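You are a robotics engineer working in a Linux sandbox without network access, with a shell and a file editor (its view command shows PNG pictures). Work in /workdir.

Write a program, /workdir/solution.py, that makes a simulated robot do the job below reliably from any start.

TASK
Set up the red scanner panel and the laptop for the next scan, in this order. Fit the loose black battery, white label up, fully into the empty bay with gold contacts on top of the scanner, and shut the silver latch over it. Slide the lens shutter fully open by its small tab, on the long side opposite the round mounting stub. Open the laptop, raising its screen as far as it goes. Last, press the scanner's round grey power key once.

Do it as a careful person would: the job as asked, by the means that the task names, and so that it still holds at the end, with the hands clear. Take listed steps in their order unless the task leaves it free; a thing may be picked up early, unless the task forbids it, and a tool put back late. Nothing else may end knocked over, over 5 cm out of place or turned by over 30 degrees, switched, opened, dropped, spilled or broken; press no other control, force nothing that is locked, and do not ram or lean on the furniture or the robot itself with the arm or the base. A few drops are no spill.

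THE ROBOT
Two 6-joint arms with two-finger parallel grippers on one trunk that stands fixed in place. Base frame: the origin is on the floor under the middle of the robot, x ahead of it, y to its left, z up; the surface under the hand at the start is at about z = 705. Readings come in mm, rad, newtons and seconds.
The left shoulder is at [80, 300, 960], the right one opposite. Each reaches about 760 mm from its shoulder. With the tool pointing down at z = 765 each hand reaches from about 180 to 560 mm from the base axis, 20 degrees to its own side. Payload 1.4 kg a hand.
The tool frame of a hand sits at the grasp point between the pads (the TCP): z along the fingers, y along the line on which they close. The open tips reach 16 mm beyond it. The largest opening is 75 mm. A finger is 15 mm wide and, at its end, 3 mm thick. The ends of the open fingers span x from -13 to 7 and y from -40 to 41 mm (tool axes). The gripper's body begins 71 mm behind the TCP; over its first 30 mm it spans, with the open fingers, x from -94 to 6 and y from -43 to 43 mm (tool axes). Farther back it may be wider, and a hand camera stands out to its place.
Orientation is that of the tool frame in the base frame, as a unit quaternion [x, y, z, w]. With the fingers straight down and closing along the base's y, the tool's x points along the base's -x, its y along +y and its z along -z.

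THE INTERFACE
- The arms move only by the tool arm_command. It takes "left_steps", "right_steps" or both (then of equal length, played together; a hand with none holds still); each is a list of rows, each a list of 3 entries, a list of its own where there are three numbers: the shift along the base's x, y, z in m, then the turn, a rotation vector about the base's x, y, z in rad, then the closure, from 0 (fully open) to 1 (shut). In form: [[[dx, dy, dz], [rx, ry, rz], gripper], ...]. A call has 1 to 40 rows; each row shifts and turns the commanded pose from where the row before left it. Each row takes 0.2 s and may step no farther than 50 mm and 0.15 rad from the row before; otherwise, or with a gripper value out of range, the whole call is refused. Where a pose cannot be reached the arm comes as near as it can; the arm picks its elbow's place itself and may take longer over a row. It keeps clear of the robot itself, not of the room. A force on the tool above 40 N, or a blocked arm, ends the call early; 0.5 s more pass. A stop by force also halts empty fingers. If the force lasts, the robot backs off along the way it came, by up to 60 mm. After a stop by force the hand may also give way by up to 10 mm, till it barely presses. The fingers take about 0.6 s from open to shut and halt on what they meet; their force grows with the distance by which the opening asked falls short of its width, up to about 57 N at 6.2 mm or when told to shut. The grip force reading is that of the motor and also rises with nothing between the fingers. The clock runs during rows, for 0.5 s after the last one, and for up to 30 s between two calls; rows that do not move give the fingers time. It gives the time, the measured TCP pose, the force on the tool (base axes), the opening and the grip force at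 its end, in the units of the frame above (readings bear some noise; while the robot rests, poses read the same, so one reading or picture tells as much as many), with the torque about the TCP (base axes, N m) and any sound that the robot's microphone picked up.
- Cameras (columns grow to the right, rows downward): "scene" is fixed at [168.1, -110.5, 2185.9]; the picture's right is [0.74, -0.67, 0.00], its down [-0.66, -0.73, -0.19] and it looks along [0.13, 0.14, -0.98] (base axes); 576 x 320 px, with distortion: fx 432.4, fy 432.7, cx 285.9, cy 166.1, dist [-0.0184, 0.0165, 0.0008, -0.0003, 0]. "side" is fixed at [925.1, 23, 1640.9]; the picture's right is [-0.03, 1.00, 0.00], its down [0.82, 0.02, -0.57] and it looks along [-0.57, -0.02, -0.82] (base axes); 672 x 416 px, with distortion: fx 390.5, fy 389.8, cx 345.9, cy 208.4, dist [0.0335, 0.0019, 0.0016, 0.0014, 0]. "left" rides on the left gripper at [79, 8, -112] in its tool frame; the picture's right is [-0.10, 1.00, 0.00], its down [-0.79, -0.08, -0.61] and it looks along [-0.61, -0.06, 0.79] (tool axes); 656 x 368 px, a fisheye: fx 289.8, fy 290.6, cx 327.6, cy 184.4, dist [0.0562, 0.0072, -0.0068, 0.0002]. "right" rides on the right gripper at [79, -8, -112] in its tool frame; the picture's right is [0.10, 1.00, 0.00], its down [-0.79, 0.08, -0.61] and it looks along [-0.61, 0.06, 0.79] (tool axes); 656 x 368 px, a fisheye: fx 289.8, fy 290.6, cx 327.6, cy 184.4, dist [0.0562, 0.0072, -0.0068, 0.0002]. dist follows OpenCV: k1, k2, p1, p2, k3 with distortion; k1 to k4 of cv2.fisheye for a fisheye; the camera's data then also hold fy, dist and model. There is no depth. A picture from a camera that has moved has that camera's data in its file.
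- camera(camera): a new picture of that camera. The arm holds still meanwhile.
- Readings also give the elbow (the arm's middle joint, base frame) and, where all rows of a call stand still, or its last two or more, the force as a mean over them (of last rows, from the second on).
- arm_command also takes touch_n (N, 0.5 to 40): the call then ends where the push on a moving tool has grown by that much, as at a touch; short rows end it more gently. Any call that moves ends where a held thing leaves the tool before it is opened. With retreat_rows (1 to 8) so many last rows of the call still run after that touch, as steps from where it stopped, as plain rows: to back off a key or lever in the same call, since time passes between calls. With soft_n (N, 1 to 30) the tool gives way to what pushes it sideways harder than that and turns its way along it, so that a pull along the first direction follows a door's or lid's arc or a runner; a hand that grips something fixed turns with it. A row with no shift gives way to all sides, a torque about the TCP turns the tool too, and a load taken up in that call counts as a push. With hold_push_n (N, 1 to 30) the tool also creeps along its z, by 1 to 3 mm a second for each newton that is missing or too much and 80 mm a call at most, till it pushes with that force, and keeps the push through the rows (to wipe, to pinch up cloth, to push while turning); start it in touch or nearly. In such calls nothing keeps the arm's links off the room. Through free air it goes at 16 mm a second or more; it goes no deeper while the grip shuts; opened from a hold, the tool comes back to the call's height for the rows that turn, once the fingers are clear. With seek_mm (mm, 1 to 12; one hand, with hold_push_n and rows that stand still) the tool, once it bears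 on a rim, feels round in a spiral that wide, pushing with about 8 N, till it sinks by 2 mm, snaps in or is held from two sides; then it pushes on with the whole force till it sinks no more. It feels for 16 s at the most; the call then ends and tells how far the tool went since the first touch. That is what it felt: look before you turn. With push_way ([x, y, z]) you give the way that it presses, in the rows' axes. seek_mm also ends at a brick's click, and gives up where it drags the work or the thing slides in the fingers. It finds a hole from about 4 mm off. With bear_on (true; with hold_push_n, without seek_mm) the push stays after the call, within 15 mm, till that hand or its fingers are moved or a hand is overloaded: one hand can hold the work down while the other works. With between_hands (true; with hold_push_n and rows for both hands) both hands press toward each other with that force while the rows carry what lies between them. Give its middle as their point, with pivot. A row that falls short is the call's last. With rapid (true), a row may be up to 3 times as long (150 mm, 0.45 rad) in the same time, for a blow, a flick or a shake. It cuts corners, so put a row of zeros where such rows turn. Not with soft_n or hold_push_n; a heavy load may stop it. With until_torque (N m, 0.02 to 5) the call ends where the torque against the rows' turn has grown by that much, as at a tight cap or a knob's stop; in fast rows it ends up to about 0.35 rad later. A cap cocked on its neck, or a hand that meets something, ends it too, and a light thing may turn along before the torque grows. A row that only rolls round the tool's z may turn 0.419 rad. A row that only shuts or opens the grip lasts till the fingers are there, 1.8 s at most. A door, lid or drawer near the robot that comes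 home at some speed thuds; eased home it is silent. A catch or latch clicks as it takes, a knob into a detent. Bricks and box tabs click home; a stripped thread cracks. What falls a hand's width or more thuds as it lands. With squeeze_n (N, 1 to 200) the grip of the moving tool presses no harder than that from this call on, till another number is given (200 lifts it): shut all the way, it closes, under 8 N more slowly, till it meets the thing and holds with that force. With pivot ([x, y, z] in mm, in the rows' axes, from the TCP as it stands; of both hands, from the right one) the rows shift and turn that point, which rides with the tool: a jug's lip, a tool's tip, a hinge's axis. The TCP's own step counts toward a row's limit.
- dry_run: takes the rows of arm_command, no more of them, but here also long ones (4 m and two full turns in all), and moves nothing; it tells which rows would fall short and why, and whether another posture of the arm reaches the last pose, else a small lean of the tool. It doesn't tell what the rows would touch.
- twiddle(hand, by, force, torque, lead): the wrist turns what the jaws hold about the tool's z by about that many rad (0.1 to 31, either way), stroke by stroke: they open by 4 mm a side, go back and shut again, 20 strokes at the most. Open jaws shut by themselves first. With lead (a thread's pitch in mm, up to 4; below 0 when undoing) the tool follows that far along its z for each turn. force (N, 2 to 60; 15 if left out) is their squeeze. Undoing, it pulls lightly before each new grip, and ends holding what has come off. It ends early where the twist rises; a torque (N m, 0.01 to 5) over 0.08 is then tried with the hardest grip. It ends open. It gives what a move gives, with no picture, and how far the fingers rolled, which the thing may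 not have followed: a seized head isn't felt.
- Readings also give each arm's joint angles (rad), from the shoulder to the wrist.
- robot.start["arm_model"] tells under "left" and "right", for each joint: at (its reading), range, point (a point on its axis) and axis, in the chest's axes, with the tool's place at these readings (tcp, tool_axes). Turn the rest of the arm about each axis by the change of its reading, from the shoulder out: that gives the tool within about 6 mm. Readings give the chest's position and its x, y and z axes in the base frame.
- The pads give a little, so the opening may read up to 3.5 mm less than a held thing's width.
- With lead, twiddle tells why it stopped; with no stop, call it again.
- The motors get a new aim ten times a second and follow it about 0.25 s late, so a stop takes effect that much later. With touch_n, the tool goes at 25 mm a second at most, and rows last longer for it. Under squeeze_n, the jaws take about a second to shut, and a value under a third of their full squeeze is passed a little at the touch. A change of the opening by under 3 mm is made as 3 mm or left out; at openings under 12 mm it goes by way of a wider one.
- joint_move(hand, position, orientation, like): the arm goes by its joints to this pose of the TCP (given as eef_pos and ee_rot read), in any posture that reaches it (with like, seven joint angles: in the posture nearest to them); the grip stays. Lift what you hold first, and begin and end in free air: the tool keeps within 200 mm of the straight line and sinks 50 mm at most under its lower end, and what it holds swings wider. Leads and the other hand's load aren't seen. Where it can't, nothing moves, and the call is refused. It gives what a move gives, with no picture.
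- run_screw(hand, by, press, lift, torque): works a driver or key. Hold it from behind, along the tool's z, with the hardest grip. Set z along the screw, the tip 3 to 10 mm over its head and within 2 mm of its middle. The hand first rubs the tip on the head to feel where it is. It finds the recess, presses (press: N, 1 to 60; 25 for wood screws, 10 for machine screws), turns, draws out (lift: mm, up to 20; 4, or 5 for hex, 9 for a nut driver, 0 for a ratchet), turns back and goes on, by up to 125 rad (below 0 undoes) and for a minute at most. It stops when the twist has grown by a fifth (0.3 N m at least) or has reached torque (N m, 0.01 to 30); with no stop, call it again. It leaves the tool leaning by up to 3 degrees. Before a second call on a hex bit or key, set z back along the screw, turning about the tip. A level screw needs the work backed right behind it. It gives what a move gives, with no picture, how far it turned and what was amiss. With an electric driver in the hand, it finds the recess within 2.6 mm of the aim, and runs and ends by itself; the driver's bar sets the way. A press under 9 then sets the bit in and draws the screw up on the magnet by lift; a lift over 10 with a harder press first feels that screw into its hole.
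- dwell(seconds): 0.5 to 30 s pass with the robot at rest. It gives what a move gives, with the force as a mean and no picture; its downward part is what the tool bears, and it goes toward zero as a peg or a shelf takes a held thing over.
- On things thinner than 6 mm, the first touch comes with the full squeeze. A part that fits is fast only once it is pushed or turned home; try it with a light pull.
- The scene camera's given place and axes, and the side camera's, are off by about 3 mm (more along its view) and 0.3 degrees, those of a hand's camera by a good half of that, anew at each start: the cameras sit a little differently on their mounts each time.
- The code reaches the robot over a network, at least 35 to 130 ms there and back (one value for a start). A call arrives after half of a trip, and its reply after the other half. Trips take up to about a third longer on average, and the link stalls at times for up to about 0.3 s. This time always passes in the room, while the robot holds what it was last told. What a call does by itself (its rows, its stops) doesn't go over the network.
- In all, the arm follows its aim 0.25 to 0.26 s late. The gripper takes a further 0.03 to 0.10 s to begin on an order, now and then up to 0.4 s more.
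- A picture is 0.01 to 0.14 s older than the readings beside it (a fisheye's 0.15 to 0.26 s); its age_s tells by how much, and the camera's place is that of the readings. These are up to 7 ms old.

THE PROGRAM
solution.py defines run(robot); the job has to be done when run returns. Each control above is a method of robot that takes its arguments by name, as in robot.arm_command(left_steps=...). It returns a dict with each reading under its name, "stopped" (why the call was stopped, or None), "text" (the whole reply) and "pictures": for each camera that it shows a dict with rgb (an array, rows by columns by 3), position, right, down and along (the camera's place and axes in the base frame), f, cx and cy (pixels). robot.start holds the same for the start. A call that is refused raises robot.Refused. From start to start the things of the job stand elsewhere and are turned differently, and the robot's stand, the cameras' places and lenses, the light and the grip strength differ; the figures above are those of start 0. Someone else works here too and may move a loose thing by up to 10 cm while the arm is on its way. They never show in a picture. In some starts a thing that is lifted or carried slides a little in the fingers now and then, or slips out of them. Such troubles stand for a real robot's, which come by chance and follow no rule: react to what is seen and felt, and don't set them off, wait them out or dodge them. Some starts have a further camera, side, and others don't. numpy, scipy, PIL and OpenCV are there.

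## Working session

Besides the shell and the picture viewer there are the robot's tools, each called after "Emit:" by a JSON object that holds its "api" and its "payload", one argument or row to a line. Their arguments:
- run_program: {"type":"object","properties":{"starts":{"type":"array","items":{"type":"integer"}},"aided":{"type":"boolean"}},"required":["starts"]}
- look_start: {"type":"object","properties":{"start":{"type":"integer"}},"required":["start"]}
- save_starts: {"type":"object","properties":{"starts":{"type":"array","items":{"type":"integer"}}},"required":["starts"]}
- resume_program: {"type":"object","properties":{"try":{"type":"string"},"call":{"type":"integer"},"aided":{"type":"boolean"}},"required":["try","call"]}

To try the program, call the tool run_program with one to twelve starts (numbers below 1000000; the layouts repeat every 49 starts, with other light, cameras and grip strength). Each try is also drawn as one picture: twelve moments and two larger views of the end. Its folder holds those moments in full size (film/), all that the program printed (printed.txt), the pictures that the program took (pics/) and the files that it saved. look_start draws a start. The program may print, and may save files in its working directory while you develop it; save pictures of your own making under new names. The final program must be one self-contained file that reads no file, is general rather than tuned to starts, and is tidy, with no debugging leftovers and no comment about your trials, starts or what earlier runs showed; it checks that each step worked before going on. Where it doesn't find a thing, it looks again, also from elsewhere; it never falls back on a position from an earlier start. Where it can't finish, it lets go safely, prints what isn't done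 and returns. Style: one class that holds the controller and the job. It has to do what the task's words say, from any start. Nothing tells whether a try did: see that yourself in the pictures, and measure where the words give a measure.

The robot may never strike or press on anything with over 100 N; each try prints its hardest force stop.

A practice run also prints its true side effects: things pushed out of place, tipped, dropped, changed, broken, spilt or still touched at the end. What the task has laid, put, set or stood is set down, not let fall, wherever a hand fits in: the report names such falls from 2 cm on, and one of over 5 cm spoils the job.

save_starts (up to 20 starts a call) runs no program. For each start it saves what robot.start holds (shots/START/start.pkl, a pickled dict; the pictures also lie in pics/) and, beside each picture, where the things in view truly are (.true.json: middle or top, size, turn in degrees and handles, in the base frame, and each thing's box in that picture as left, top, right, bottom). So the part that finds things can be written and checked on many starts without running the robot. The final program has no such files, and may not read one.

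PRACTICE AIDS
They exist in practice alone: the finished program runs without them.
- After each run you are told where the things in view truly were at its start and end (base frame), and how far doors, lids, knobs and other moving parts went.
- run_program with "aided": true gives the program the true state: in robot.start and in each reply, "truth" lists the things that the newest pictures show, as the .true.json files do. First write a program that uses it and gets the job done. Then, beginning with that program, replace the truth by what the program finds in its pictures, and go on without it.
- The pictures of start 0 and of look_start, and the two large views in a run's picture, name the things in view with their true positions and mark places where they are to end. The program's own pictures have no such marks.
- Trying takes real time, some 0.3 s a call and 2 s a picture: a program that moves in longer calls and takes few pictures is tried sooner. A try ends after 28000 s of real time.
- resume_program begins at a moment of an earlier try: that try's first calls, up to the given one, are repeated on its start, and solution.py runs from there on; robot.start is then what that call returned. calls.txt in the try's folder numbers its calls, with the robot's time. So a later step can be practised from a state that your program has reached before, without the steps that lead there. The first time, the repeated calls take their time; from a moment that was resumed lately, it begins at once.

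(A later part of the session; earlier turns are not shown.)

```bash
cd /workdir; cat src/40_motion.py src/50_find.py
```

```text
    # ----------------------------------------------------------------------- planning

    def clearance(self, hand, q, width, touch=(), moved=None):
        """The least gap between the arm at the joint angles q and all else; its tips may meet the parts in touch."""
        frames = {**self.frames(), **(moved or {})}
        arm, fingers, tips = arm_frames(hand, q), finger_balls(width), len(TIP_BALLS)
        if self.holder == hand and 'battery' not in (moved or {}):
            load = carry(inverse(frames[hand]) @ frames.pop('battery'),
                         np.column_stack(grid((-12, 12), np.linspace(-35, 35, 6), (7, 23))))
            fingers, tips = np.vstack([np.column_stack([load, np.full(len(load), 7)]), fingers]), tips + len(load)
        balls, links = np.vstack([fingers + [0, 0, 0, 1], HAND_BALLS + [0, 0, 0, 5]]), link_centres(arm)
        centres = np.concatenate([carry(arm[-1], balls[:, :3]), links[..., 2:, :]], -2)
        radii = np.concatenate([balls[:, 3], LINK_RADII[2:] + 8])
        gap = (norm(centres[..., len(balls) - 1, None, :] - links[..., :9, :]) - LINK_RADII[:9]).min(-1) - 12
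        for part, name, low, high in PARTS:
            if name in frames:
                first = tips if part in touch else 0
                distance = box_distance(carry(inverse(frames[name]), centres[..., first:, :]), low, high)
                spare = 8 * (name in RIDERS['laptop'] and not {'lid', 'base'} & set(touch))
                gap = np.minimum(gap, (distance - radii[first:]).min(-1) - spare)
        other = arm_frames(OTHER[hand], PARK if moved is not None else self.joints(OTHER[hand]))
        for centre, radius in [*zip(link_centres(other), LINK_RADII)][1::2] + [(carry(other[-1], [-10, 0, -75]), 105)]:
            gap = np.minimum(gap, norm(centres[..., len(fingers):, :] - centre).min(-1) - 45 - radius)
        return gap

    def room_around(self, name, places):
        """The least gap between a thing, at each of the places, and all other things."""
        frames, riders = self.frames(), self.riders(name)
        rims = [carry(inverse(frames[name]) @ frames[frame], box_rim(low, high))
                for _, frame, low, high in PARTS if frame in riders]
        points = carry(places, np.vstack(rims))
        return np.min([box_distance(carry(inverse(frames[frame]), points), low, high).min(-1)
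                       for part, frame, low, high in PARTS
                       if frame in frames and frame not in riders and part != 'table'], 0)

    def joint_room(self, hand, q):
        """How far the joints are from their ends and the elbow from full stretch."""
        read = q - self.state[SLOT[hand]]
        room = np.minimum(np.minimum(read, q) - LOWER, UPPER - np.maximum(read, q))
        room[..., 2] = np.minimum(room[..., 2], 0.6 * (read[..., 2] - ELBOW_BEND - 0.2))
        return np.nan_to_num(room.min(-1), nan=-1)

    def rate(self, hand, paths, width, touch=(), moved=None, margin=0.0, loads=None):
        """A score for each path of tool poses, the other arm parked; -inf if it fails.

        It counts the joints' room, the clearance and how far the arm gives under the loads on its way.
        """
        q = backward(hand, paths)
        room, score = self.joint_room(hand, q).min(-1), np.full(len(paths), -np.inf)
        rows, give = np.flatnonzero(room > 0.05), np.zeros(len(paths))
        if loads is not None:
            loads = np.broadcast_to(loads, q.shape[:2] + (3,))[rows]
            give[rows] = (softness(hand, q[rows], unit(loads)) * norm(loads)).max(-1)
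            rows = rows[give[rows] < MOST_GIVE - 30]
        for part in np.array_split(rows, len(rows) // 300 + 1) if len(rows) else ():
            gap = self.clearance(hand, q[part], width, touch, moved or {}).min(-1) - margin
            score[part] = np.where(gap > 0, 30 * np.minimum(room[part], 0.3) + np.minimum(gap, 12), -np.inf)
        return score - give / 6 - np.maximum(give - 60, 0) / 3

    def best_path(self, paths, cost, width, hands=SIDE, **limits):
        """The hand and the index of the best of the paths, or (None, None)."""
        scores = {hand: self.rate(hand, paths, width, **limits) - cost for hand in hands}
        hand = max(scores, key=lambda h: scores[h].max() + 2 * self.is_out(h))
        return (hand, int(scores[hand].argmax())) if np.isfinite(scores[hand].max()) else (None, None)

    def is_out(self, hand):
        return np.abs(self.read_joints(hand) - PARK).max() > 0.2

    def waypoints(self, hand, ends):
        """Joint angles by way of which the arm may go from one end to the other, the ends first."""
        poses, blend = forward(hand, ends), self.random.uniform(0, 1, (260, 1))
        nodes = [[PARK]] + [backward(hand, shift(z=up) @ poses @ shift(z=-back))
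                            for up, back in zip(*grid((0, 35, 80, 150), (0, 50, 120))) if up or back]
        between = ends[0] * blend + ends[1] * (1 - blend)
        nodes.append(between[:60] + self.random.normal(-0.1, 0.4, (60, 6)))
        if self.holder == hand:
            places = forward(hand, between[60:]) @ self.held()
            places = shift(*places[:, :2, 3].T, TABLE + 120) @ turn('z', heading(places))
            places = places @ twist(self.random.normal(0, [35, 35, 30, 0.08, 0.08, 0.2], (200, 6)))
            nodes.append(backward(hand, self.holding_at(places)))
        nodes = np.vstack(nodes)
        nodes = nodes[self.joint_room(hand, nodes) > 0.03]
        return np.vstack([ends, nodes[self.clearance(hand, nodes, self.width(hand)) > 10]])

    def route(self, hand, goal, room):
        """Joint angles that lead to the goal with so much room round the arm; the battery is kept low and level."""
        ends, width = np.array([self.joints(hand), goal]), self.width(hand)
        poses, gaps, nodes = forward(hand, ends), self.clearance(hand, ends, width), self.waypoints(hand, ends)
        length = norm((nodes[:, None] - nodes) * JOINT_LEVER) + 10
        if self.holder == hand:
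            places = forward(hand, (nodes[:, None] + nodes) / 2) @ self.held()
            risk = (angle_between(places[..., :3, 2], UP) / 0.15) ** 2 + np.maximum(places[..., 2, 3] - TABLE - 120, 0) / 50
            length *= 1 + (risk.diagonal()[:, None] + 4 * risk + risk.diagonal()) / 6
        proven = set()
        while True:
            before = dijkstra(length, indices=1, return_predecessors=True)[1]
            if before[0] < 0:
                return None
            chain = [0]
            while chain[-1] != 1:
                chain.append(before[chain[-1]])
            for a, b in set(zip(chain, chain[1:])) - proven:
                q = np.linspace(nodes[a], nodes[b], int(length[a, b] / 12) + 3)
                away = norm(forward(hand, q)[:, None, :3, 3] - poses[:, :3, 3])
                wanted = np.minimum(gaps - 2.5 + 0.2 * np.maximum(away - 25, 0), room).min(1)
                if (self.clearance(hand, q, width) < wanted).any():
                    length[a, b] = length[b, a] = 0
                    break
                proven.add((a, b))
            else:
                return nodes[chain[1:]]

    # ------------------------------------------------------------------------- moving

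    def play(self, hand, path, pace=40.0, still=1, **options):
        """Commands the arm through the joint angles, pace mm a row; False if it was stopped or fell short."""
        q = spaced(hand, np.vstack([self.aim[hand], path]), pace)
        q = np.vstack([q] + [q[-1]] * still)
        poses = forward(hand, q)
        rows = [[((b - a)[:3, 3] / 1000).tolist(), rotation_between(a, b).tolist(), self.closure[hand]]
                for a, b in zip(poses, poses[1:])]
        for first in range(0, len(rows), 40):
            self.take_readings(self.robot.arm_command(**{hand + '_steps': rows[first:first + 40]}, **options))
            for aim in q[first + 1:first + 41]:
                self.trail[hand] = np.clip(self.trail[hand] + aim - self.aim[hand], -SLACK, SLACK)
                self.aim[hand] = aim
            short = self.readings['stopped'] or 'out of reach' in self.readings['text']
            if short:
                self.aim[hand], self.trail[hand] = self.read_joints(hand), np.zeros(6)
            if self.holder == hand and self.width(hand) < 20:
                self.place('battery', self.frame('battery'), [30] * 3 + [0.5] * 3)
                self.face = None
                raise RuntimeError('the battery slipped out of the fingers')
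            if short:
                return False
        return True

    def grip(self, hand, width, **options):
        """Opens or shuts the fingers to the width."""
        self.closure[hand] = float(np.clip(1 - width / OPEN, 0, 1))
        self.play(hand, [self.aim[hand]], still=3, **options)

    def wanted_joints(self, hand, poses):
        """The joint readings at which the tool is truly at the poses."""
        q = backward(hand, poses) - self.arm_error(hand)
        if np.isnan(q).any():
            raise RuntimeError('a pose is out of reach')
        return q

    def aims(self, hand, poses, start=None, ahead=0.0):
        """The aims that take the tool along straight lines through the poses.

        The aim moves on by as much as the tool has to from where it is (or from start), and by the joint
        angles ahead, so sag and pressure are kept; a joint that turns back is first led through its slack.
        """
        corners, path = [self.tool(hand) if start is None else start, *poses], []
        for a, b in zip(corners, corners[1:]):
            for share in np.linspace(0, 1, int(norm((b - a)[:3, 3]) / 15) + 2)[1:]:
                path.append(a + (b - a) * share)
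                path[-1][:3, :3] = Rotation.from_rotvec(share * rotation_between(a, b)).as_matrix() @ a[:3, :3]
        aims, trail = [self.aim[hand]], self.trail[hand]
        for step in np.diff(self.wanted_joints(hand, np.array([corners[0], *path])), axis=0) + ahead / len(path):
            slack = np.clip(trail + 3 * step, -SLACK, SLACK) - trail
            aims, trail = aims + [aims[-1] + slack, aims[-1] + slack + step], trail + slack
        return aims[1:]

    def move(self, hand, *poses, pace=20.0, **options):
        return self.play(hand, self.aims(hand, poses), pace, **options)

    def give(self, hand, force):
        """By how much the joints give under a force at the fingertips."""
        return tip_slopes(hand, self.joints(hand)) @ force / STIFFNESS

    def push(self, hand, poses, ways, limit, load=0.0, beyond=0, level=False):
        """Takes the tool along the poses, and beyond, against a load in the given ways of limit newtons at most.

        The aim runs ahead by what the joints give under the load. That is raised till the thing moves, and
        the steps grow while it does. With level, the tips are also held to the height of their path.
        """
        lengths = np.concatenate([[0], np.cumsum(norm(np.diff((poses @ TIP)[:, :3, 3], axis=0)))])
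        course = interp1d(lengths, np.hstack([backward(hand, poses), ways]), axis=0, fill_value='extrapolate')
        fine = course(np.arange(lengths[-1] + beyond))
        poses, ways, last = forward(hand, fine[:, :6]), fine[:, 6:], len(fine) - 1
        self.move(hand, poses[0], pace=8)
        start, ahead, reached, step, weight, stops, stuck = self.tool(hand), np.zeros(6), 0, 3, 0.0, 0, True
        soft = softness(hand, self.joints(hand), ways[0])
        for _ in range(60):
            goal, give = min(reached + step, last), self.give(hand, load * ways[reached] - weight * UP)
            pace = max(8, 2.5 * soft) if stuck else 8 if load < 11 else 3
            moved = self.play(hand, self.aims(hand, [poses[goal]], start, give - ahead), pace)
            start, ahead, before = poses[goal], give, reached
            errors = ((self.tool(hand) - poses) @ TIP)[:, :3, 3]
            reached, blocked = norm(errors).argmin(), 'blocked' in str(self.readings['stopped'])
            soft, soft_up = softness(hand, self.joints(hand), np.array([ways[reached], UP]))
            most, stuck, stops = min(limit, MOST_GIVE / soft), reached - before < 2, stops + (not moved)
            self.note('push %d/%d of %d %.1f N soft %.1f w %.1f' % (reached, goal, last, load, soft, weight), False, hand, poses[reached])
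            if reached >= last - 1 or (moved or blocked) and stuck and load > most - 0.5 or stops > 4:
                return
            if moved:
                load = np.clip(load + min((goal - reached) / soft + 1.5 * stuck, 5, 25 / soft), 0, most)
                step = np.clip(min(2 * (reached - before), last - 10 - reached), 3, 14)
                weight = np.clip(weight + 0.6 * level * errors[reached, 2] / soft_up, -5, 5)
            else:
                start, ahead, step, stuck = self.tool(hand), np.zeros(6), 3, True
                load = min(load + 2, most) if blocked else 0.8 * load

    def relax(self, hand):
        """Takes the pressure off: the aim goes to where the arm is."""
        self.play(hand, [self.read_joints(hand)], 15, still=0)
        self.trail[hand] = np.zeros(6)

    def miss(self, hand, pose):
        """How far the tool's tip and its turn, taken at 60 mm, are from the pose."""
        tool = self.tool(hand)
        return max(norm(((tool - pose) @ TIP)[:3, 3]), 60 * norm(rotation_between(tool, pose)))

    def settle(self, hand, pose, within=1.0, tries=4, pace=15.0):
        """Moves the tool through free air to the pose, and again while it misses that."""
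        for _ in range(tries):
            missed = self.miss(hand, pose)
            if missed > within:
                self.move(hand, pose, pace=pace)
                strained = np.abs(self.aim[hand] - self.read_joints(hand)).max() > 2 * DEG
                if strained and self.miss(hand, pose) > max(12, 0.5 * missed):
                    raise RuntimeError(f'the {hand} hand has met something')

    def travel(self, hand, goal, width=None):
        """Takes the hand through free air to a pose or to joint angles; the other hand makes room first."""
        if np.ndim(goal) == 2:
            self.park(OTHER[hand])
            goal = backward(hand, goal)
        if width is not None and width < self.width(hand) - 3:
            self.grip(hand, width)
        loaded = self.holder == hand
        for room in (26 if loaded else 18, 18, 18, 12):
            route = self.route(hand, goal, room)
            if route is not None and self.play(hand, route - self.arm_error(hand), 28 if loaded else 40):
                if not loaded:
                    self.aim[hand] = self.read_joints(hand) + self.trail[hand]
                if width is not None and width > self.width(hand) + 3:
                    self.grip(hand, width)
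                return
        raise RuntimeError(f'the {hand} arm finds no free way')

    def park(self, hand):
        if self.is_out(hand):
            self.travel(hand, PARK + self.arm_error(hand))

    # ------------------------------------------------------------------ finding things

    def detect(self, view, look, centre=(650, 150), radius=560, floor=TABLE, least=16):
        """Searches a picture for a thing, or a face of the battery, on the floor height within radius of centre."""
        name, flat = EDGES[look]['frame'][0], [3, 3, 0.5, 0.005, 0.005, 0.1]
        marks, step, yaws, spread, count, enough = {
            'scanner': (SCANNER_MARKS, 10, range(0, 360, 6), [8, 8, 1, 0, 0, 0.06], 4, 2.15),
            'laptop': (laptop_marks(self.value('lid')), 12, range(0, 360, 6), [15, 15, 1, 0, 0, 0.08], 1, 2.1),
            'label': (LABEL_MARKS, 3.5, range(0, 180, 10), flat, 4, 2.45),
            'block': (BLOCK_MARKS, 3.5, range(0, 180, 10), flat, 3, 2.1)}[look]
        yaws = np.array(yaws) * DEG
        if name != 'battery' and name in self.anchor:
            yaws = yaws[np.abs(wrap(yaws - heading(self.frame(name)))) < 60 * DEG]
        before, results = (self.state.copy(), self.spread.copy(), dict(self.anchor), self.holder), []
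        for score, pose in self.search(view, name, marks, centre, radius, step, yaws, floor, count):
            self.place(name, pose, spread)
            self.forget_camera_link(view, name)
            share, found, state, new_spread = self.match(view, look)
            if found >= least and score + 2 * share > enough:
                results.append((score + 2 * share, (state, new_spread, dict(self.anchor), self.holder)))
            self.state, self.spread = before[0].copy(), before[1].copy()
        self.state, self.spread, self.anchor, self.holder = max(results, key=lambda r: r[0])[1] if results else before
        return bool(results)

    def forget_camera_link(self, view, name):
        """A thing that a camera has just found shares that camera's error: move the two together."""
        slot = SLOT[name]
        values, axes = np.linalg.eigh(self.spread)
        root = axes * np.sqrt(np.maximum(values, 0))
        camera, thing = self.camera_frame(view), self.frame(name)
        moved = inverse(thing) @ self.camera_frame(view, self.state + 1e-3 * root.T) @ inverse(camera) @ thing / 1e-3
        ray = carry(inverse(thing), camera[:3, 3])
        root[slot][:2] += (moved[:, :2, 3] - moved[:, 2:3, 3] * ray[:2] / ray[2]).T
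        root[slot][5] += moved[:, 1, 0]
        self.spread = root @ root.T

    def inspect(self, points, towards=UP, distances=(230, 270), hands=SIDE, shun=None):
        """A picture of the points by a hand camera, taken from about the direction towards."""
        points = np.atleast_2d(points)
        middle, turns = points.mean(0), leaning((0, 20, 40, 60, 80), 30)
        poses = np.concatenate([at(middle) @ turns @ at(-carry(CAMERA, distance * unit(np.array([0, -0.3, 1]))))
                                for distance in distances])
        eyes = carry(poses, CAMERA[:3, 3])
        right, down, _ = np.moveaxis(unit(carry(inverse(poses @ CAMERA), points)), -1, 0)
        shown = ((np.abs(right) < 0.8) & (np.abs(down) < 0.52) & (down < np.maximum(np.abs(right) - 0.25, 0))
                 & self.in_sight(eyes[:, None], points, self.frames()))
        cost = 25 * angle_between(eyes - middle, towards) + norm(eyes - middle) / 30 - 40 * shown.mean(1)
        if shun is not None:
            cost += 20 * np.exp(-norm(eyes - shun) / 60)
        best = (-np.inf, None, None)
        for hand in hands:
            way = np.nan_to_num(norm((backward(hand, poses) - self.joints(hand)) * JOINT_LEVER))
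            score = self.rate(hand, poses[:, None], self.width(hand), margin=25) - cost - way / 80
            score += 6 * self.is_out(hand)
            if score.max() > best[0]:
                best = score.max(), hand, poses[score.argmax()]
        if best[1] is None:
            raise RuntimeError('no hand can get a view')
        self.travel(*best[1:])
        return self.look(best[1])

    def survey(self):
        """Takes the hands up and out of the way, and finds the scanner and the laptop."""
        for hand in filter(self.is_out, SIDE):
            self.move(hand, shift(z=max(995 - self.tool(hand)[2, 3], 5)) @ self.tool(hand), pace=40, still=0)
            self.play(hand, [PARK])
        for name in [name for name in ('scanner', 'laptop') if not self.see_fixed(name)]:
            if not any(self.detect(self.inspect(point, distances=(400, 450)), name, point[:2], 400) for point in LOOKOUTS):
                raise RuntimeError(f'the {name} is not to be seen')
        return True

    def see_fixed(self, name):
        """Corrects the place of the scanner or the laptop by the fixed cameras, or else searches their pictures."""
        views = [self.look(camera) for camera in self.fixed_cameras]
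        if name in self.anchor and sum(self.correct(view, name, share=0.72, least=18) for view in views):
            return True
        around = (self.frame(name)[:2, 3], 200) if name in self.anchor else ()
        return any(self.detect(view, name, *around) for view in views)

    def calibrate(self, hand):
        """Learns an arm's errors from a picture of the scanner before that arm first goes near anything."""
        if hand not in self.calibrated:
            corners = np.column_stack(grid((-45, 110), (-130, 0, 130), [75]))
            next(self.scanner_views(corners, distances=(255, 295), hands=[hand], least=35))
            self.calibrated.add(hand)

    def scanner_views(self, points, towards=UP, distances=(190, 230), hands=SIDE, least=20):
        """Pictures of points of the scanner, each from a new place, that have corrected the scanner's place."""
        eye = None
        for _ in range(4):
            scanner = self.frame('scanner')
            view = self.inspect(carry(scanner, points), scanner[:3, :3] @ towards, distances, hands, eye)
            eye = self.camera_frame(view)[:3, 3]
            if (self.correct(view, 'scanner', share=0.68, least=least)
                    or self.detect(view, 'scanner', scanner[:2, 3], 160, least=45)):
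                yield view
            else:
                self.see_fixed('scanner')
        raise RuntimeError('the scanner is not where it was seen')

    def check_scanner(self, hand):
        """Corrects the scanner's place by a hand that is about to touch it; ends the move if it is not there."""
        view = self.look(hand)
        if (not self.correct(view, 'scanner', share=0.62, least=18)
                and len(self.visible_edges(view, EDGES['scanner'], self.state)[0]) > 35):
            self.calibrated.discard(hand)
            raise RuntimeError('the scanner is not where it was seen')
        return view
```

```bash
cd /workdir; cat src/60_battery.py src/70_controls.py
```

```text
    # ------------------------------------------------------------------------ battery

    def faces(self):
        """How the battery may look from above: once it has been moved, it may be tipped and a mere dark block."""
        return ['label'] + ['block'] * (self.taken_from is not None)

    def see_battery(self, view, near, radius=140):
        """Finds the battery near a point."""
        floors = (TABLE + RED_TOP, TABLE) if near[2] > TABLE + 55 else (TABLE, TABLE + RED_TOP)
        self.face = next((face for face in self.faces() for floor in floors
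                          if self.detect(view, face, near[:2], radius, floor)), None)
        if self.face == 'label':
            self.read_label(view)
        return self.face

    def read_label(self, view):
        """Tells which way round the battery lies by its label, whose upper line holds most of the ink."""
        pixels = project(view, carry(inverse(self.camera_frame(view)) @ self.frame('battery'), LABEL)).reshape(24, -1, 2)
        light, shown = sample(view['planes'][LIGHT], pixels), (sample(view['free'], pixels) > 0.9).all(0)
        ink = (1 - light / (cv2.morphologyEx(light, cv2.MORPH_CLOSE, np.ones((9, 9))) + 1e-3)) * shown
        if ink[13:22, 4:-4].mean() > ink[2:11, 4:-4].mean() + 0.005:
            self.anchor['battery'] = self.anchor['battery'] @ turn('z', np.pi)
            signs = np.ones(len(self.state))
            signs[SLOT['battery']] = -1, -1, 1, -1, -1, 1
            self.state, self.spread = self.state * signs, self.spread * np.outer(signs, signs)

    def battery_places(self):
        """Where to look for the battery: where it was, where a fixed camera shows its like, and then all over."""
        if 'battery' in self.anchor:
            yield carry(self.frame('battery'), [0, 0, 32])
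        for hand in SIDE:
            self.park(hand)
        for view in [self.look(camera) for camera in self.fixed_cameras]:
            for face in self.faces():
                if self.detect(view, face, (400, 50), 420):
                    yield carry(self.frame('battery'), [0, 0, 32])
        yield carry(self.frame('scanner'), [20, 0, 100])
        yield from LOOKOUTS

    def find_battery(self):
        eye = None
        for point in self.battery_places():
            view = self.inspect(point, distances=(215, 255) if eye is None else (255, 320), shun=eye)
            self.correct(view, 'scanner')
            if self.see_battery(view, point, 140 if eye is None else 200):
                return
            eye = self.camera_frame(view)[:3, 3]
        raise RuntimeError('the battery is not to be seen')

    def stops(self, spot, shares=(0,)):
        """Free places for the battery on top of the scanner, and on the table by shares of the way to the laptop."""
        x, y, yaw = grid((25, 45, 70), (-100, -30, 105), np.arange(0, 360, 45) * DEG)
        yaws = heading(spot) + np.arange(0, 360, 45 if len(shares) < 2 else 20) * DEG
        way = (self.frame('laptop') @ MIDDLE['laptop'] - spot)[:2, 3]
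        stops = [self.frame('scanner') @ shift(x, y, RED_TOP) @ turn('z', yaw)]
        stops += [shift(*spot[:2, 3] + share * way, TABLE) @ turn('z', yaws) for share in shares]
        stops = np.concatenate(stops)
        return stops[self.room_around('battery', stops) > 10]

    def plan_chain(self, goals, scores, final):
        """The hand, the grasp and the goal of the first carry of the best chain that ends where final is finite.

        The scores are those of the grasps at the battery's place and then at each of the goals.
        """
        ease = np.array([(np.minimum(row, scores[1:]) - self.grasp_cost).max((1, 2)) for row in scores])
        choices = direct = np.minimum(ease, final)
        for _ in range(3):
            choices = np.maximum(direct, np.minimum(ease + 8, choices[1:].max(1)) - 7)
        goal = choices[0].argmax()
        carries = np.minimum(scores[0], scores[1 + goal]) - self.grasp_cost
        hand, grasp = np.unravel_index(carries.argmax(), carries.shape)
        return (list(SIDE)[hand], grasp, goals[goal]) if np.isfinite(choices[0, goal]) else None

    def plan_carry(self):
        """The next carry on the way to the bay: to the bay itself (None), or to a stop for a better grasp."""
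        battery, scanner, stops = self.frame('battery'), self.frame('scanner'), []
        scores = self.grasp_scores([battery, scanner @ BAY])
        dips = scanner @ np.array([[dipped(side, 0, 5, 1)] for side in (1, -1)]) @ GRASPS
        scores[1][np.array([self.joint_room(hand, backward(hand, dips)).max(0) < 0.04 for hand in SIDE])] = -np.inf
        if not np.isfinite(scores.max((1, 2))).all():
            return None
        if (scores.min(0) - self.grasp_cost).max() < 6:
            stops = self.stops(battery)
            scores = np.concatenate([scores, self.grasp_scores(stops)])
        return self.plan_chain([None, *stops], scores, [np.inf] + [-np.inf] * len(stops))

    def plan_stow(self, shares=()):
        """A carry that lays the battery down at any of its stops."""
        stops = self.stops(self.frame('battery'), shares)
        return self.plan_chain(stops, self.grasp_scores([self.frame('battery'), *stops]), np.inf)

    def plan_righting(self):
        """A carry toward standing a tipped battery on its end, such that it can then be taken from another side."""
        stops = self.stops(self.frame('battery'), TABLE_STOPS)
        scores = self.grasp_scores([self.frame('battery'), *stops])
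        ends = np.concatenate([stops @ shift(z=42) @ turn('x', side * np.pi / 2) @ shift(z=-15) for side in (1, -1)])
        onward = np.max([self.grasp_scores(rolled(ends, angle)) for angle in self.rolls], 0)
        worth = np.minimum(onward, scores.max(0)).max((1, 2)) - 3 * is_up(ends)
        ends, worth = ends[worth > -np.inf], worth[worth > -np.inf]
        return self.plan_chain([*stops, *ends], np.array([*scores, *self.grasp_scores(ends)]),
                               [-np.inf] * len(stops) + list(worth))

    def grasp_scores(self, places):
        """The scores of all grasps of the battery, by place, hand and grasp."""
        scores = []
        for pose in places:
            paths = shift(z=np.linspace(0, hover_height(pose), 3)) @ (pose @ GRASPS)[:, None]
            touch = ('battery', 'rim', 'strip', 'scanner') if is_up(pose) else ('battery',)
            scores.append([self.rate(hand, paths, GAPE, touch, {'battery': pose}, 1.0) for hand in SIDE])
        return np.array(scores)

    def follow_battery(self, view):
        """Corrects the battery's place by a hand that hovers over it; searches for it if it is not there."""
        self.correct(view, 'scanner')
        self.doubt('battery', [2, 2, 0, 0, 0, 0.03] if self.face != 'end' else [1, 0, 1, 0, 0.02, 0])
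        if self.face == 'label' and self.correct(view, 'label', share=0.85, least=24):
            self.read_label(view)
        elif (self.face == 'label' or not self.correct(view, 'block', share=0.55)) and self.face != 'end':
            self.see_battery(view, self.frame('battery')[:3, 3])

    def pick(self, hand, index):
        """Takes the battery with one of the grasps; False if it is not seen where the plan took it to be."""
        self.calibrate(hand)
        planned, face, grasp = self.frame('battery'), self.face, GRASPS[index]
        heights = hover_height(planned), 24, 0
        self.travel(hand, shift(z=heights[0]) @ planned @ grasp, GAPE)
        for above, below in zip(heights, heights[1:]):
            self.follow_battery(self.look(hand))
            change = inverse(planned) @ self.frame('battery')
            if self.face != face or norm(change[:2, 3]) > 15 or abs(heading(change)) > 10 * DEG:
                self.grasp_cost[norm(GRASPS[:, :3, 2] - grasp[:3, 2]) < 0.01] += 3 * (not self.face)
                self.move(hand, shift(z=heights[0] - above + 10) @ self.tool(hand))
                return False
            pose = self.frame('battery') @ grasp
            self.settle(hand, shift(z=above) @ pose, 2.5, 2)
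            self.settle(hand, shift(z=below) @ pose, 1.5, 3)
        self.grip(hand, 0)
        if not (33 if face == 'label' else 24) < self.width(hand) < 42:
            self.face = None
            raise RuntimeError('the fingers missed the battery')
        self.taken_from = self.frame('battery')
        held = inverse(self.tool(hand) @ inverse(grasp)) @ self.taken_from
        self.place('battery', self.tool(hand) @ inverse(grasp) @ shift(0, *held[1:3, 3]), [1, 2, 2, 0.03, 0.01, 0.01], hand)
        self.move(hand, shift(z=35) @ pose)
        self.see_held(hand)
        return True

    def see_held(self, hand):
        """Measures how the battery sits in the fingers, where it may have slid, and where the scanner is."""
        view = self.look(hand)
        self.doubt('battery', [0.1, 0.4, 0.4, 0.008, 0.002, 0.002])
        if self.face == 'label' and not self.correct(view, 'label', share=0.8):
            self.doubt('battery', [0.3, 5, 5, 0.15, 0.01, 0.01])
            self.correct(view, 'label', share=0.7)
        self.correct(view, 'scanner')

    def held(self):
        """The battery's pose in the tool that holds it."""
        return inverse(self.tool(self.holder)) @ self.frame('battery')

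    def holding_at(self, pose):
        """The tool pose that puts the held battery at the pose."""
        return pose @ inverse(self.held())

    def let_go(self, hand):
        """Opens the fingers round the battery, which stands on something, and draws them out."""
        self.holder, pose = 'room', self.frame('battery')
        self.place('battery', pose, [2, 2, 2, 0.04, 0.04, 0.04])
        self.relax(hand)
        self.grip(hand, GAPE)
        self.move(hand, shift(z=45) @ self.tool(hand))

    def set_down(self, hand, pose):
        """Sets the held battery down at the pose."""
        offset = inverse(self.frame('scanner')) @ pose
        self.travel(hand, self.holding_at(shift(z=35) @ pose))
        self.see_held(hand)
        pose = self.frame('scanner') @ offset if is_up(pose) else pose
        self.settle(hand, self.holding_at(shift(z=35) @ pose), 2, 1)
        self.move(hand, self.holding_at(shift(z=-12) @ pose), pace=8)
        self.let_go(hand)

    def put_aside(self, hand):
        """Sets the held battery down on the scanner or where it was taken from, whichever is handier."""
        spots = self.stops(self.taken_from)
        paths = shift(z=np.array([35, 0])) @ self.holding_at(spots)[:, None]
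        way = norm((spots - self.frame('battery'))[:, :3, 3])
        index = self.best_path(paths, way / 30, GAPE, [hand], touch=('scanner', 'table'))[1]
        if index is None:
            raise RuntimeError('there is no place to set the battery down')
        self.set_down(hand, spots[index])
        self.face = None

    def in_bay(self):
        """How far the battery is from its seat: sideways, upward and by its tilt."""
        seat = inverse(self.frame('scanner') @ BAY) @ self.frame('battery')
        return norm(seat[:2, 3]), seat[2, 3], angle_between(seat[:3, 2], UP)

    def is_seated(self):
        return np.less(self.in_bay(), (3, 2.5, 3 * DEG)).all()

    def insert(self, hand):
        """Dips a corner of the held battery into the bay, slides it to the walls, levels it and presses it home."""
        def tool(*dip):
            return self.holding_at(self.frame('scanner') @ dipped(*dip))

        self.travel(hand, shift(z=45) @ tool(1, 5, 0, 0))
        self.see_held(hand)
        paths = np.array([[tool(side, 4, 12, 1), tool(side, 0, 5, 1)] for side in (1, -1)])
        scores = np.maximum(self.rate(hand, paths, self.width(hand), ('rim', 'strip', 'post', 'bar')),
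                            self.joint_room(hand, backward(hand, paths)).min(1) - 9)
        side = (1, -1)[scores.argmax()]
        for _ in range(4):
            self.settle(hand, tool(side, 4, 15, 1), 2, 2)
            self.see_held(hand)
            self.settle(hand, tool(side, 4, 11, 1), 1.5, 3)
            self.note('hover', False)
            self.heard, sag = '', self.aim[hand] - self.read_joints(hand)
            self.move(hand, tool(side, 4, 3, 1), pace=6)
            self.note('down', False)
            self.move(hand, tool(side, -8, 2, 1), tool(side, -6, -2, 0), tool(side, 0, -8, 0), pace=6)
            self.note('in', False)
            for force in (8, 8):
                if 'snap' not in self.heard and self.in_bay()[1] < 5:
                    self.play(hand, [self.aim[hand] + self.give(hand, -force * UP)], 8)
            self.relax(hand)
            self.doubt('scanner', NUDGED)
            self.see_held(hand)
            self.note('end', False)
            if 'snap' in self.heard or self.is_seated():
                self.let_go(hand)
                return
            self.play(hand, [self.read_joints(hand) + sag], 10, still=0)
            self.move(hand, shift(z=12) @ self.tool(hand), pace=8)
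        raise RuntimeError('the battery does not go into the bay')

    def next_carry(self):
        """Plans a carry. A scanner that lies too far off is slid nearer first, with the battery on top of it."""
        if self.face != 'label':
            return self.plan_righting() if self.face == 'block' else self.plan_stow(TABLE_STOPS)
        if not self.plan_carry():
            if is_up(self.frame('battery')):
                self.place('battery', self.frame('battery'), [2, 2, 1, 0.01, 0.01, 0.04], 'scanner')
            elif self.plan_stow():
                return self.plan_stow()
            self.bring_within_reach('scanner', self.plan_key, self.plan_shutter, self.plan_carry)
        return self.plan_carry()

    def shift_battery(self, hand, goal):
        """Sets the held battery down on its way. The width of the grip tells how far a tipped one is turned over."""
        rolls = [np.pi] if self.width(hand) > 32 else [np.pi / 2, -np.pi / 2]
        if self.face == 'block' and rolls != self.rolls:
            self.rolls, goal = rolls, self.taken_from
        self.set_down(hand, goal)
        if self.face == 'end':
            self.face = None
        elif goal[2, 2] < 0.5:
            self.face = 'end'
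            for pose in rolled(self.frame('battery'), self.rolls):
                self.place('battery', pose, [2, 1, 2, 0.01, 0.04, 0.01])
                if self.next_carry():
                    break

    def fit_battery(self):
        if self.holder in SIDE:
            self.put_aside(self.holder)
        for _ in range(14):
            if not self.face:
                self.find_battery()
            plan = self.next_carry()
            if not plan:
                self.face = None
                raise RuntimeError('the battery is out of reach')
            hand, grasp, goal = plan
            if not self.pick(hand, grasp):
                continue
            if goal is not None:
                self.shift_battery(hand, goal)
                continue
            self.insert(hand)
            self.correct(self.look(hand), 'scanner', 'label')
            self.note('left', False)
            if self.is_seated():
                self.place('battery', self.frame('scanner') @ BAY, [0.5] * 3 + [0.005] * 3, 'scanner')
                return True
        return False

    # --------------------------------------------------------- latch, shutter and key

    def plan_slide(self, points, ways, touch, moved):
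        """The hand and its poses, in the scanner's frame, that come down beside a part and push it along the points.

        Each point gives the tips' lowest height. The first pose hovers, the second stands short of the first point.
        """
        scanner = self.frame('scanner')
        turns = turn('z', -heading(scanner)) @ leaning((0, 8, 16, 30, 45, 60))
        poses = shift(z=tip_lead(turns, [-UP])) @ touching(points, ways, turns)
        start = at(-12 * ways[0]) @ poses[:, :1]
        paths = np.concatenate([shift(z=45) @ start, start, poses], 1)
        moved = {name: scanner @ frames[[0, 0, *range(len(points))]] for name, frames in moved.items()}
        cost = 12 * angle_between(turns[:, :3, 2], -UP) + 0.25 * tip_lead(turns, ways).max(1)
        hand, index = self.best_path(scanner @ paths, cost, 0, touch=touch, moved=moved)
        return hand and (hand, paths[index], ways)

    def slide(self, hand, path, ways):
        """Comes down beside a part of the scanner, pushes it along the path, and draws back."""
        self.calibrate(hand)
        self.travel(hand, self.frame('scanner') @ path[0], 0)
        for height in (22, 0):
            self.check_scanner(hand)
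            self.settle(hand, self.frame('scanner') @ shift(z=height) @ path[1], 2, 3)
        scanner = self.frame('scanner')
        self.heard = ''
        self.push(hand, scanner @ path[2:], ways @ scanner[:3, :3].T, 6, beyond=7, level=True)
        self.relax(hand)
        self.doubt('scanner', NUDGED)
        back = at(scanner[:3, :3] @ [8, 0, 4]) @ self.tool(hand)
        self.move(hand, back, shift(z=45) @ back, pace=12)

    def plan_latch(self):
        bars = LATCH_PIVOT @ turn('z', np.linspace(min(self.value('latch'), 80 * DEG), LATCH_SHUT + 2 * DEG, 6))
        return self.plan_slide(carry(bars, [42, -3, 106]), bars[:, :3, 1], ('bar', 'fin'), {'latch': bars})

    def shut_latch(self):
        """Swings the latch over the battery; it is shut if it was heard to take or is seen there."""
        for _ in range(3):
            self.bring_within_reach('scanner', self.plan_latch)
            self.slide(*self.plan_latch())
            taken = 'click' in self.heard
            self.assume('latch', LATCH_SHUT, 0.05)
            sweep = carry(LATCH_PIVOT, [[0, 0, 103], [50, 0, 103], [0, 50, 103]])
            angle = self.measure(next(self.scanner_views(sweep)), 'latch', np.arange(0, 93, 2) * DEG)
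            self.note('latch %.0f' % (angle / DEG), None)
            if angle > LATCH_SHUT - (20 if taken else 3) * DEG:
                self.assume('latch', LATCH_SHUT, 0.02)
                return True
        return False

    def plan_shutter(self):
        tabs = shift(y=np.linspace(min(self.value('shutter'), 28), SHUTTER_TRAVEL + 2, 3))
        plans = (self.plan_slide(carry(tabs, point), tabs[:, :3, 1], ('tab',), {'shutter': tabs})
                 for point in ([133, 7, 36], [135, 7, 43]))
        return next(filter(None, plans), None)

    def see_shutter(self):
        view = next(self.scanner_views([[141, 10, 53], [141, 46, 53]], EAST + UP))
        self.measure(view, 'shutter', np.arange(0, 37, 0.5))
        self.note('shutter %.1f' % self.value('shutter'), None)

    def open_shutter(self):
        """Pushes the tab against its stop and sees that it is there."""
        for least in SHUTTER_TRAVEL - np.array([0.6, 1.1, 2.1]):
            self.bring_within_reach('scanner', *[self.plan_key] * (not self.key_touched),
                                    lambda: self.value('shutter') > least or self.plan_shutter())
            if self.value('shutter') <= least:
                self.slide(*self.plan_shutter())
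                self.assume('shutter', SHUTTER_TRAVEL - 3, 3)
                self.see_shutter()
            if self.value('shutter') > least:
                return True
        return False

    def plan_key(self, leans=(0, 8, 16)):
        """The hand and its pose, in the scanner's frame, with the shut tips on the power key.

        The hand stands about upright: when it leans, its soft wrist lets the key bounce.
        """
        scanner = self.frame('scanner')
        turns = turn('z', -heading(scanner)) @ leaning(leans)
        poses = touching(POWER_KEY, -UP[None], turns)
        paths = scanner @ shift(z=np.array([45, 0])) @ poses
        hand, index = self.best_path(paths, 30 * angle_between(turns[:, :3, 2], -UP), 0,
                                     touch=('strip', 'scanner'), margin=2)
        return hand and (hand, poses[index, 0])

    def plan_far_key(self):
        return self.plan_key() or self.plan_key((22, 28)) or self.plan_key((40, 50))

    def display_lit(self):
        """Whether the scanner's display, which is black while it is off, shines blue; a second view confirms a no."""
        for _, view in zip(range(2), self.scanner_views(DISPLAY[::7])):
            pixels = project(view, carry(inverse(self.camera_frame(view)) @ self.frame('scanner'), DISPLAY))
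            blue = -sample(view['planes'][GOLD], pixels)[sample(view['free'], pixels) > 0.9]
            self.note('display %d %s' % (len(blue), np.round(np.percentile(np.r_[blue, 0], (25, 50, 75)), 2)), None)
            if (blue > 0.045).sum() > 0.6 * max(len(blue), 30):
                return True
        return False

    def press_power_key(self):
        """Presses the key; a further try is made only while the display is seen to stay dark."""
        for _ in range(3):
            if self.key_touched and self.display_lit():
                return True
            self.bring_within_reach('scanner', self.plan_key, self.plan_far_key)
            self.press(*self.plan_far_key())
        return self.display_lit()

    def press(self, hand, pose):
        """Presses the key to its bottom in one go and lets go of it smartly, so that it switches only once."""
        self.calibrate(hand)
        self.travel(hand, self.frame('scanner') @ shift(z=45) @ pose, 0)
        for height in (22, 10):
            self.check_scanner(hand)
            self.settle(hand, self.frame('scanner') @ shift(z=height) @ pose, 1.5, 3)
        down = self.frame('scanner') @ shift(z=-2) @ pose
        self.note('key %.0f' % (angle_between(pose[:3, 2], -UP) / DEG), False, hand, down)
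        self.heard, self.key_touched = '', True
        aims, pressure = self.aims(hand, [down]), self.give(hand, -(4 + 4 / softness(hand, self.joints(hand), UP)) * UP)
        if self.play(hand, aims + [aims[-1] + pressure], 6) and 'click' not in self.heard:
            self.play(hand, [self.aim[hand] + pressure], 8)
        self.note('key', False, hand, down)
        aim = forward(hand, self.aim[hand])
        inward = unit((arm_frames(hand, self.aim[hand])[0] - aim)[:3, 3] * [1, 1, 0])
        self.play(hand, [backward(hand, at(115 * UP + 20 * inward) @ aim)], 140, still=3, rapid=True)
        self.note('key', False, hand, down)
        self.doubt('scanner', NUDGED)
```

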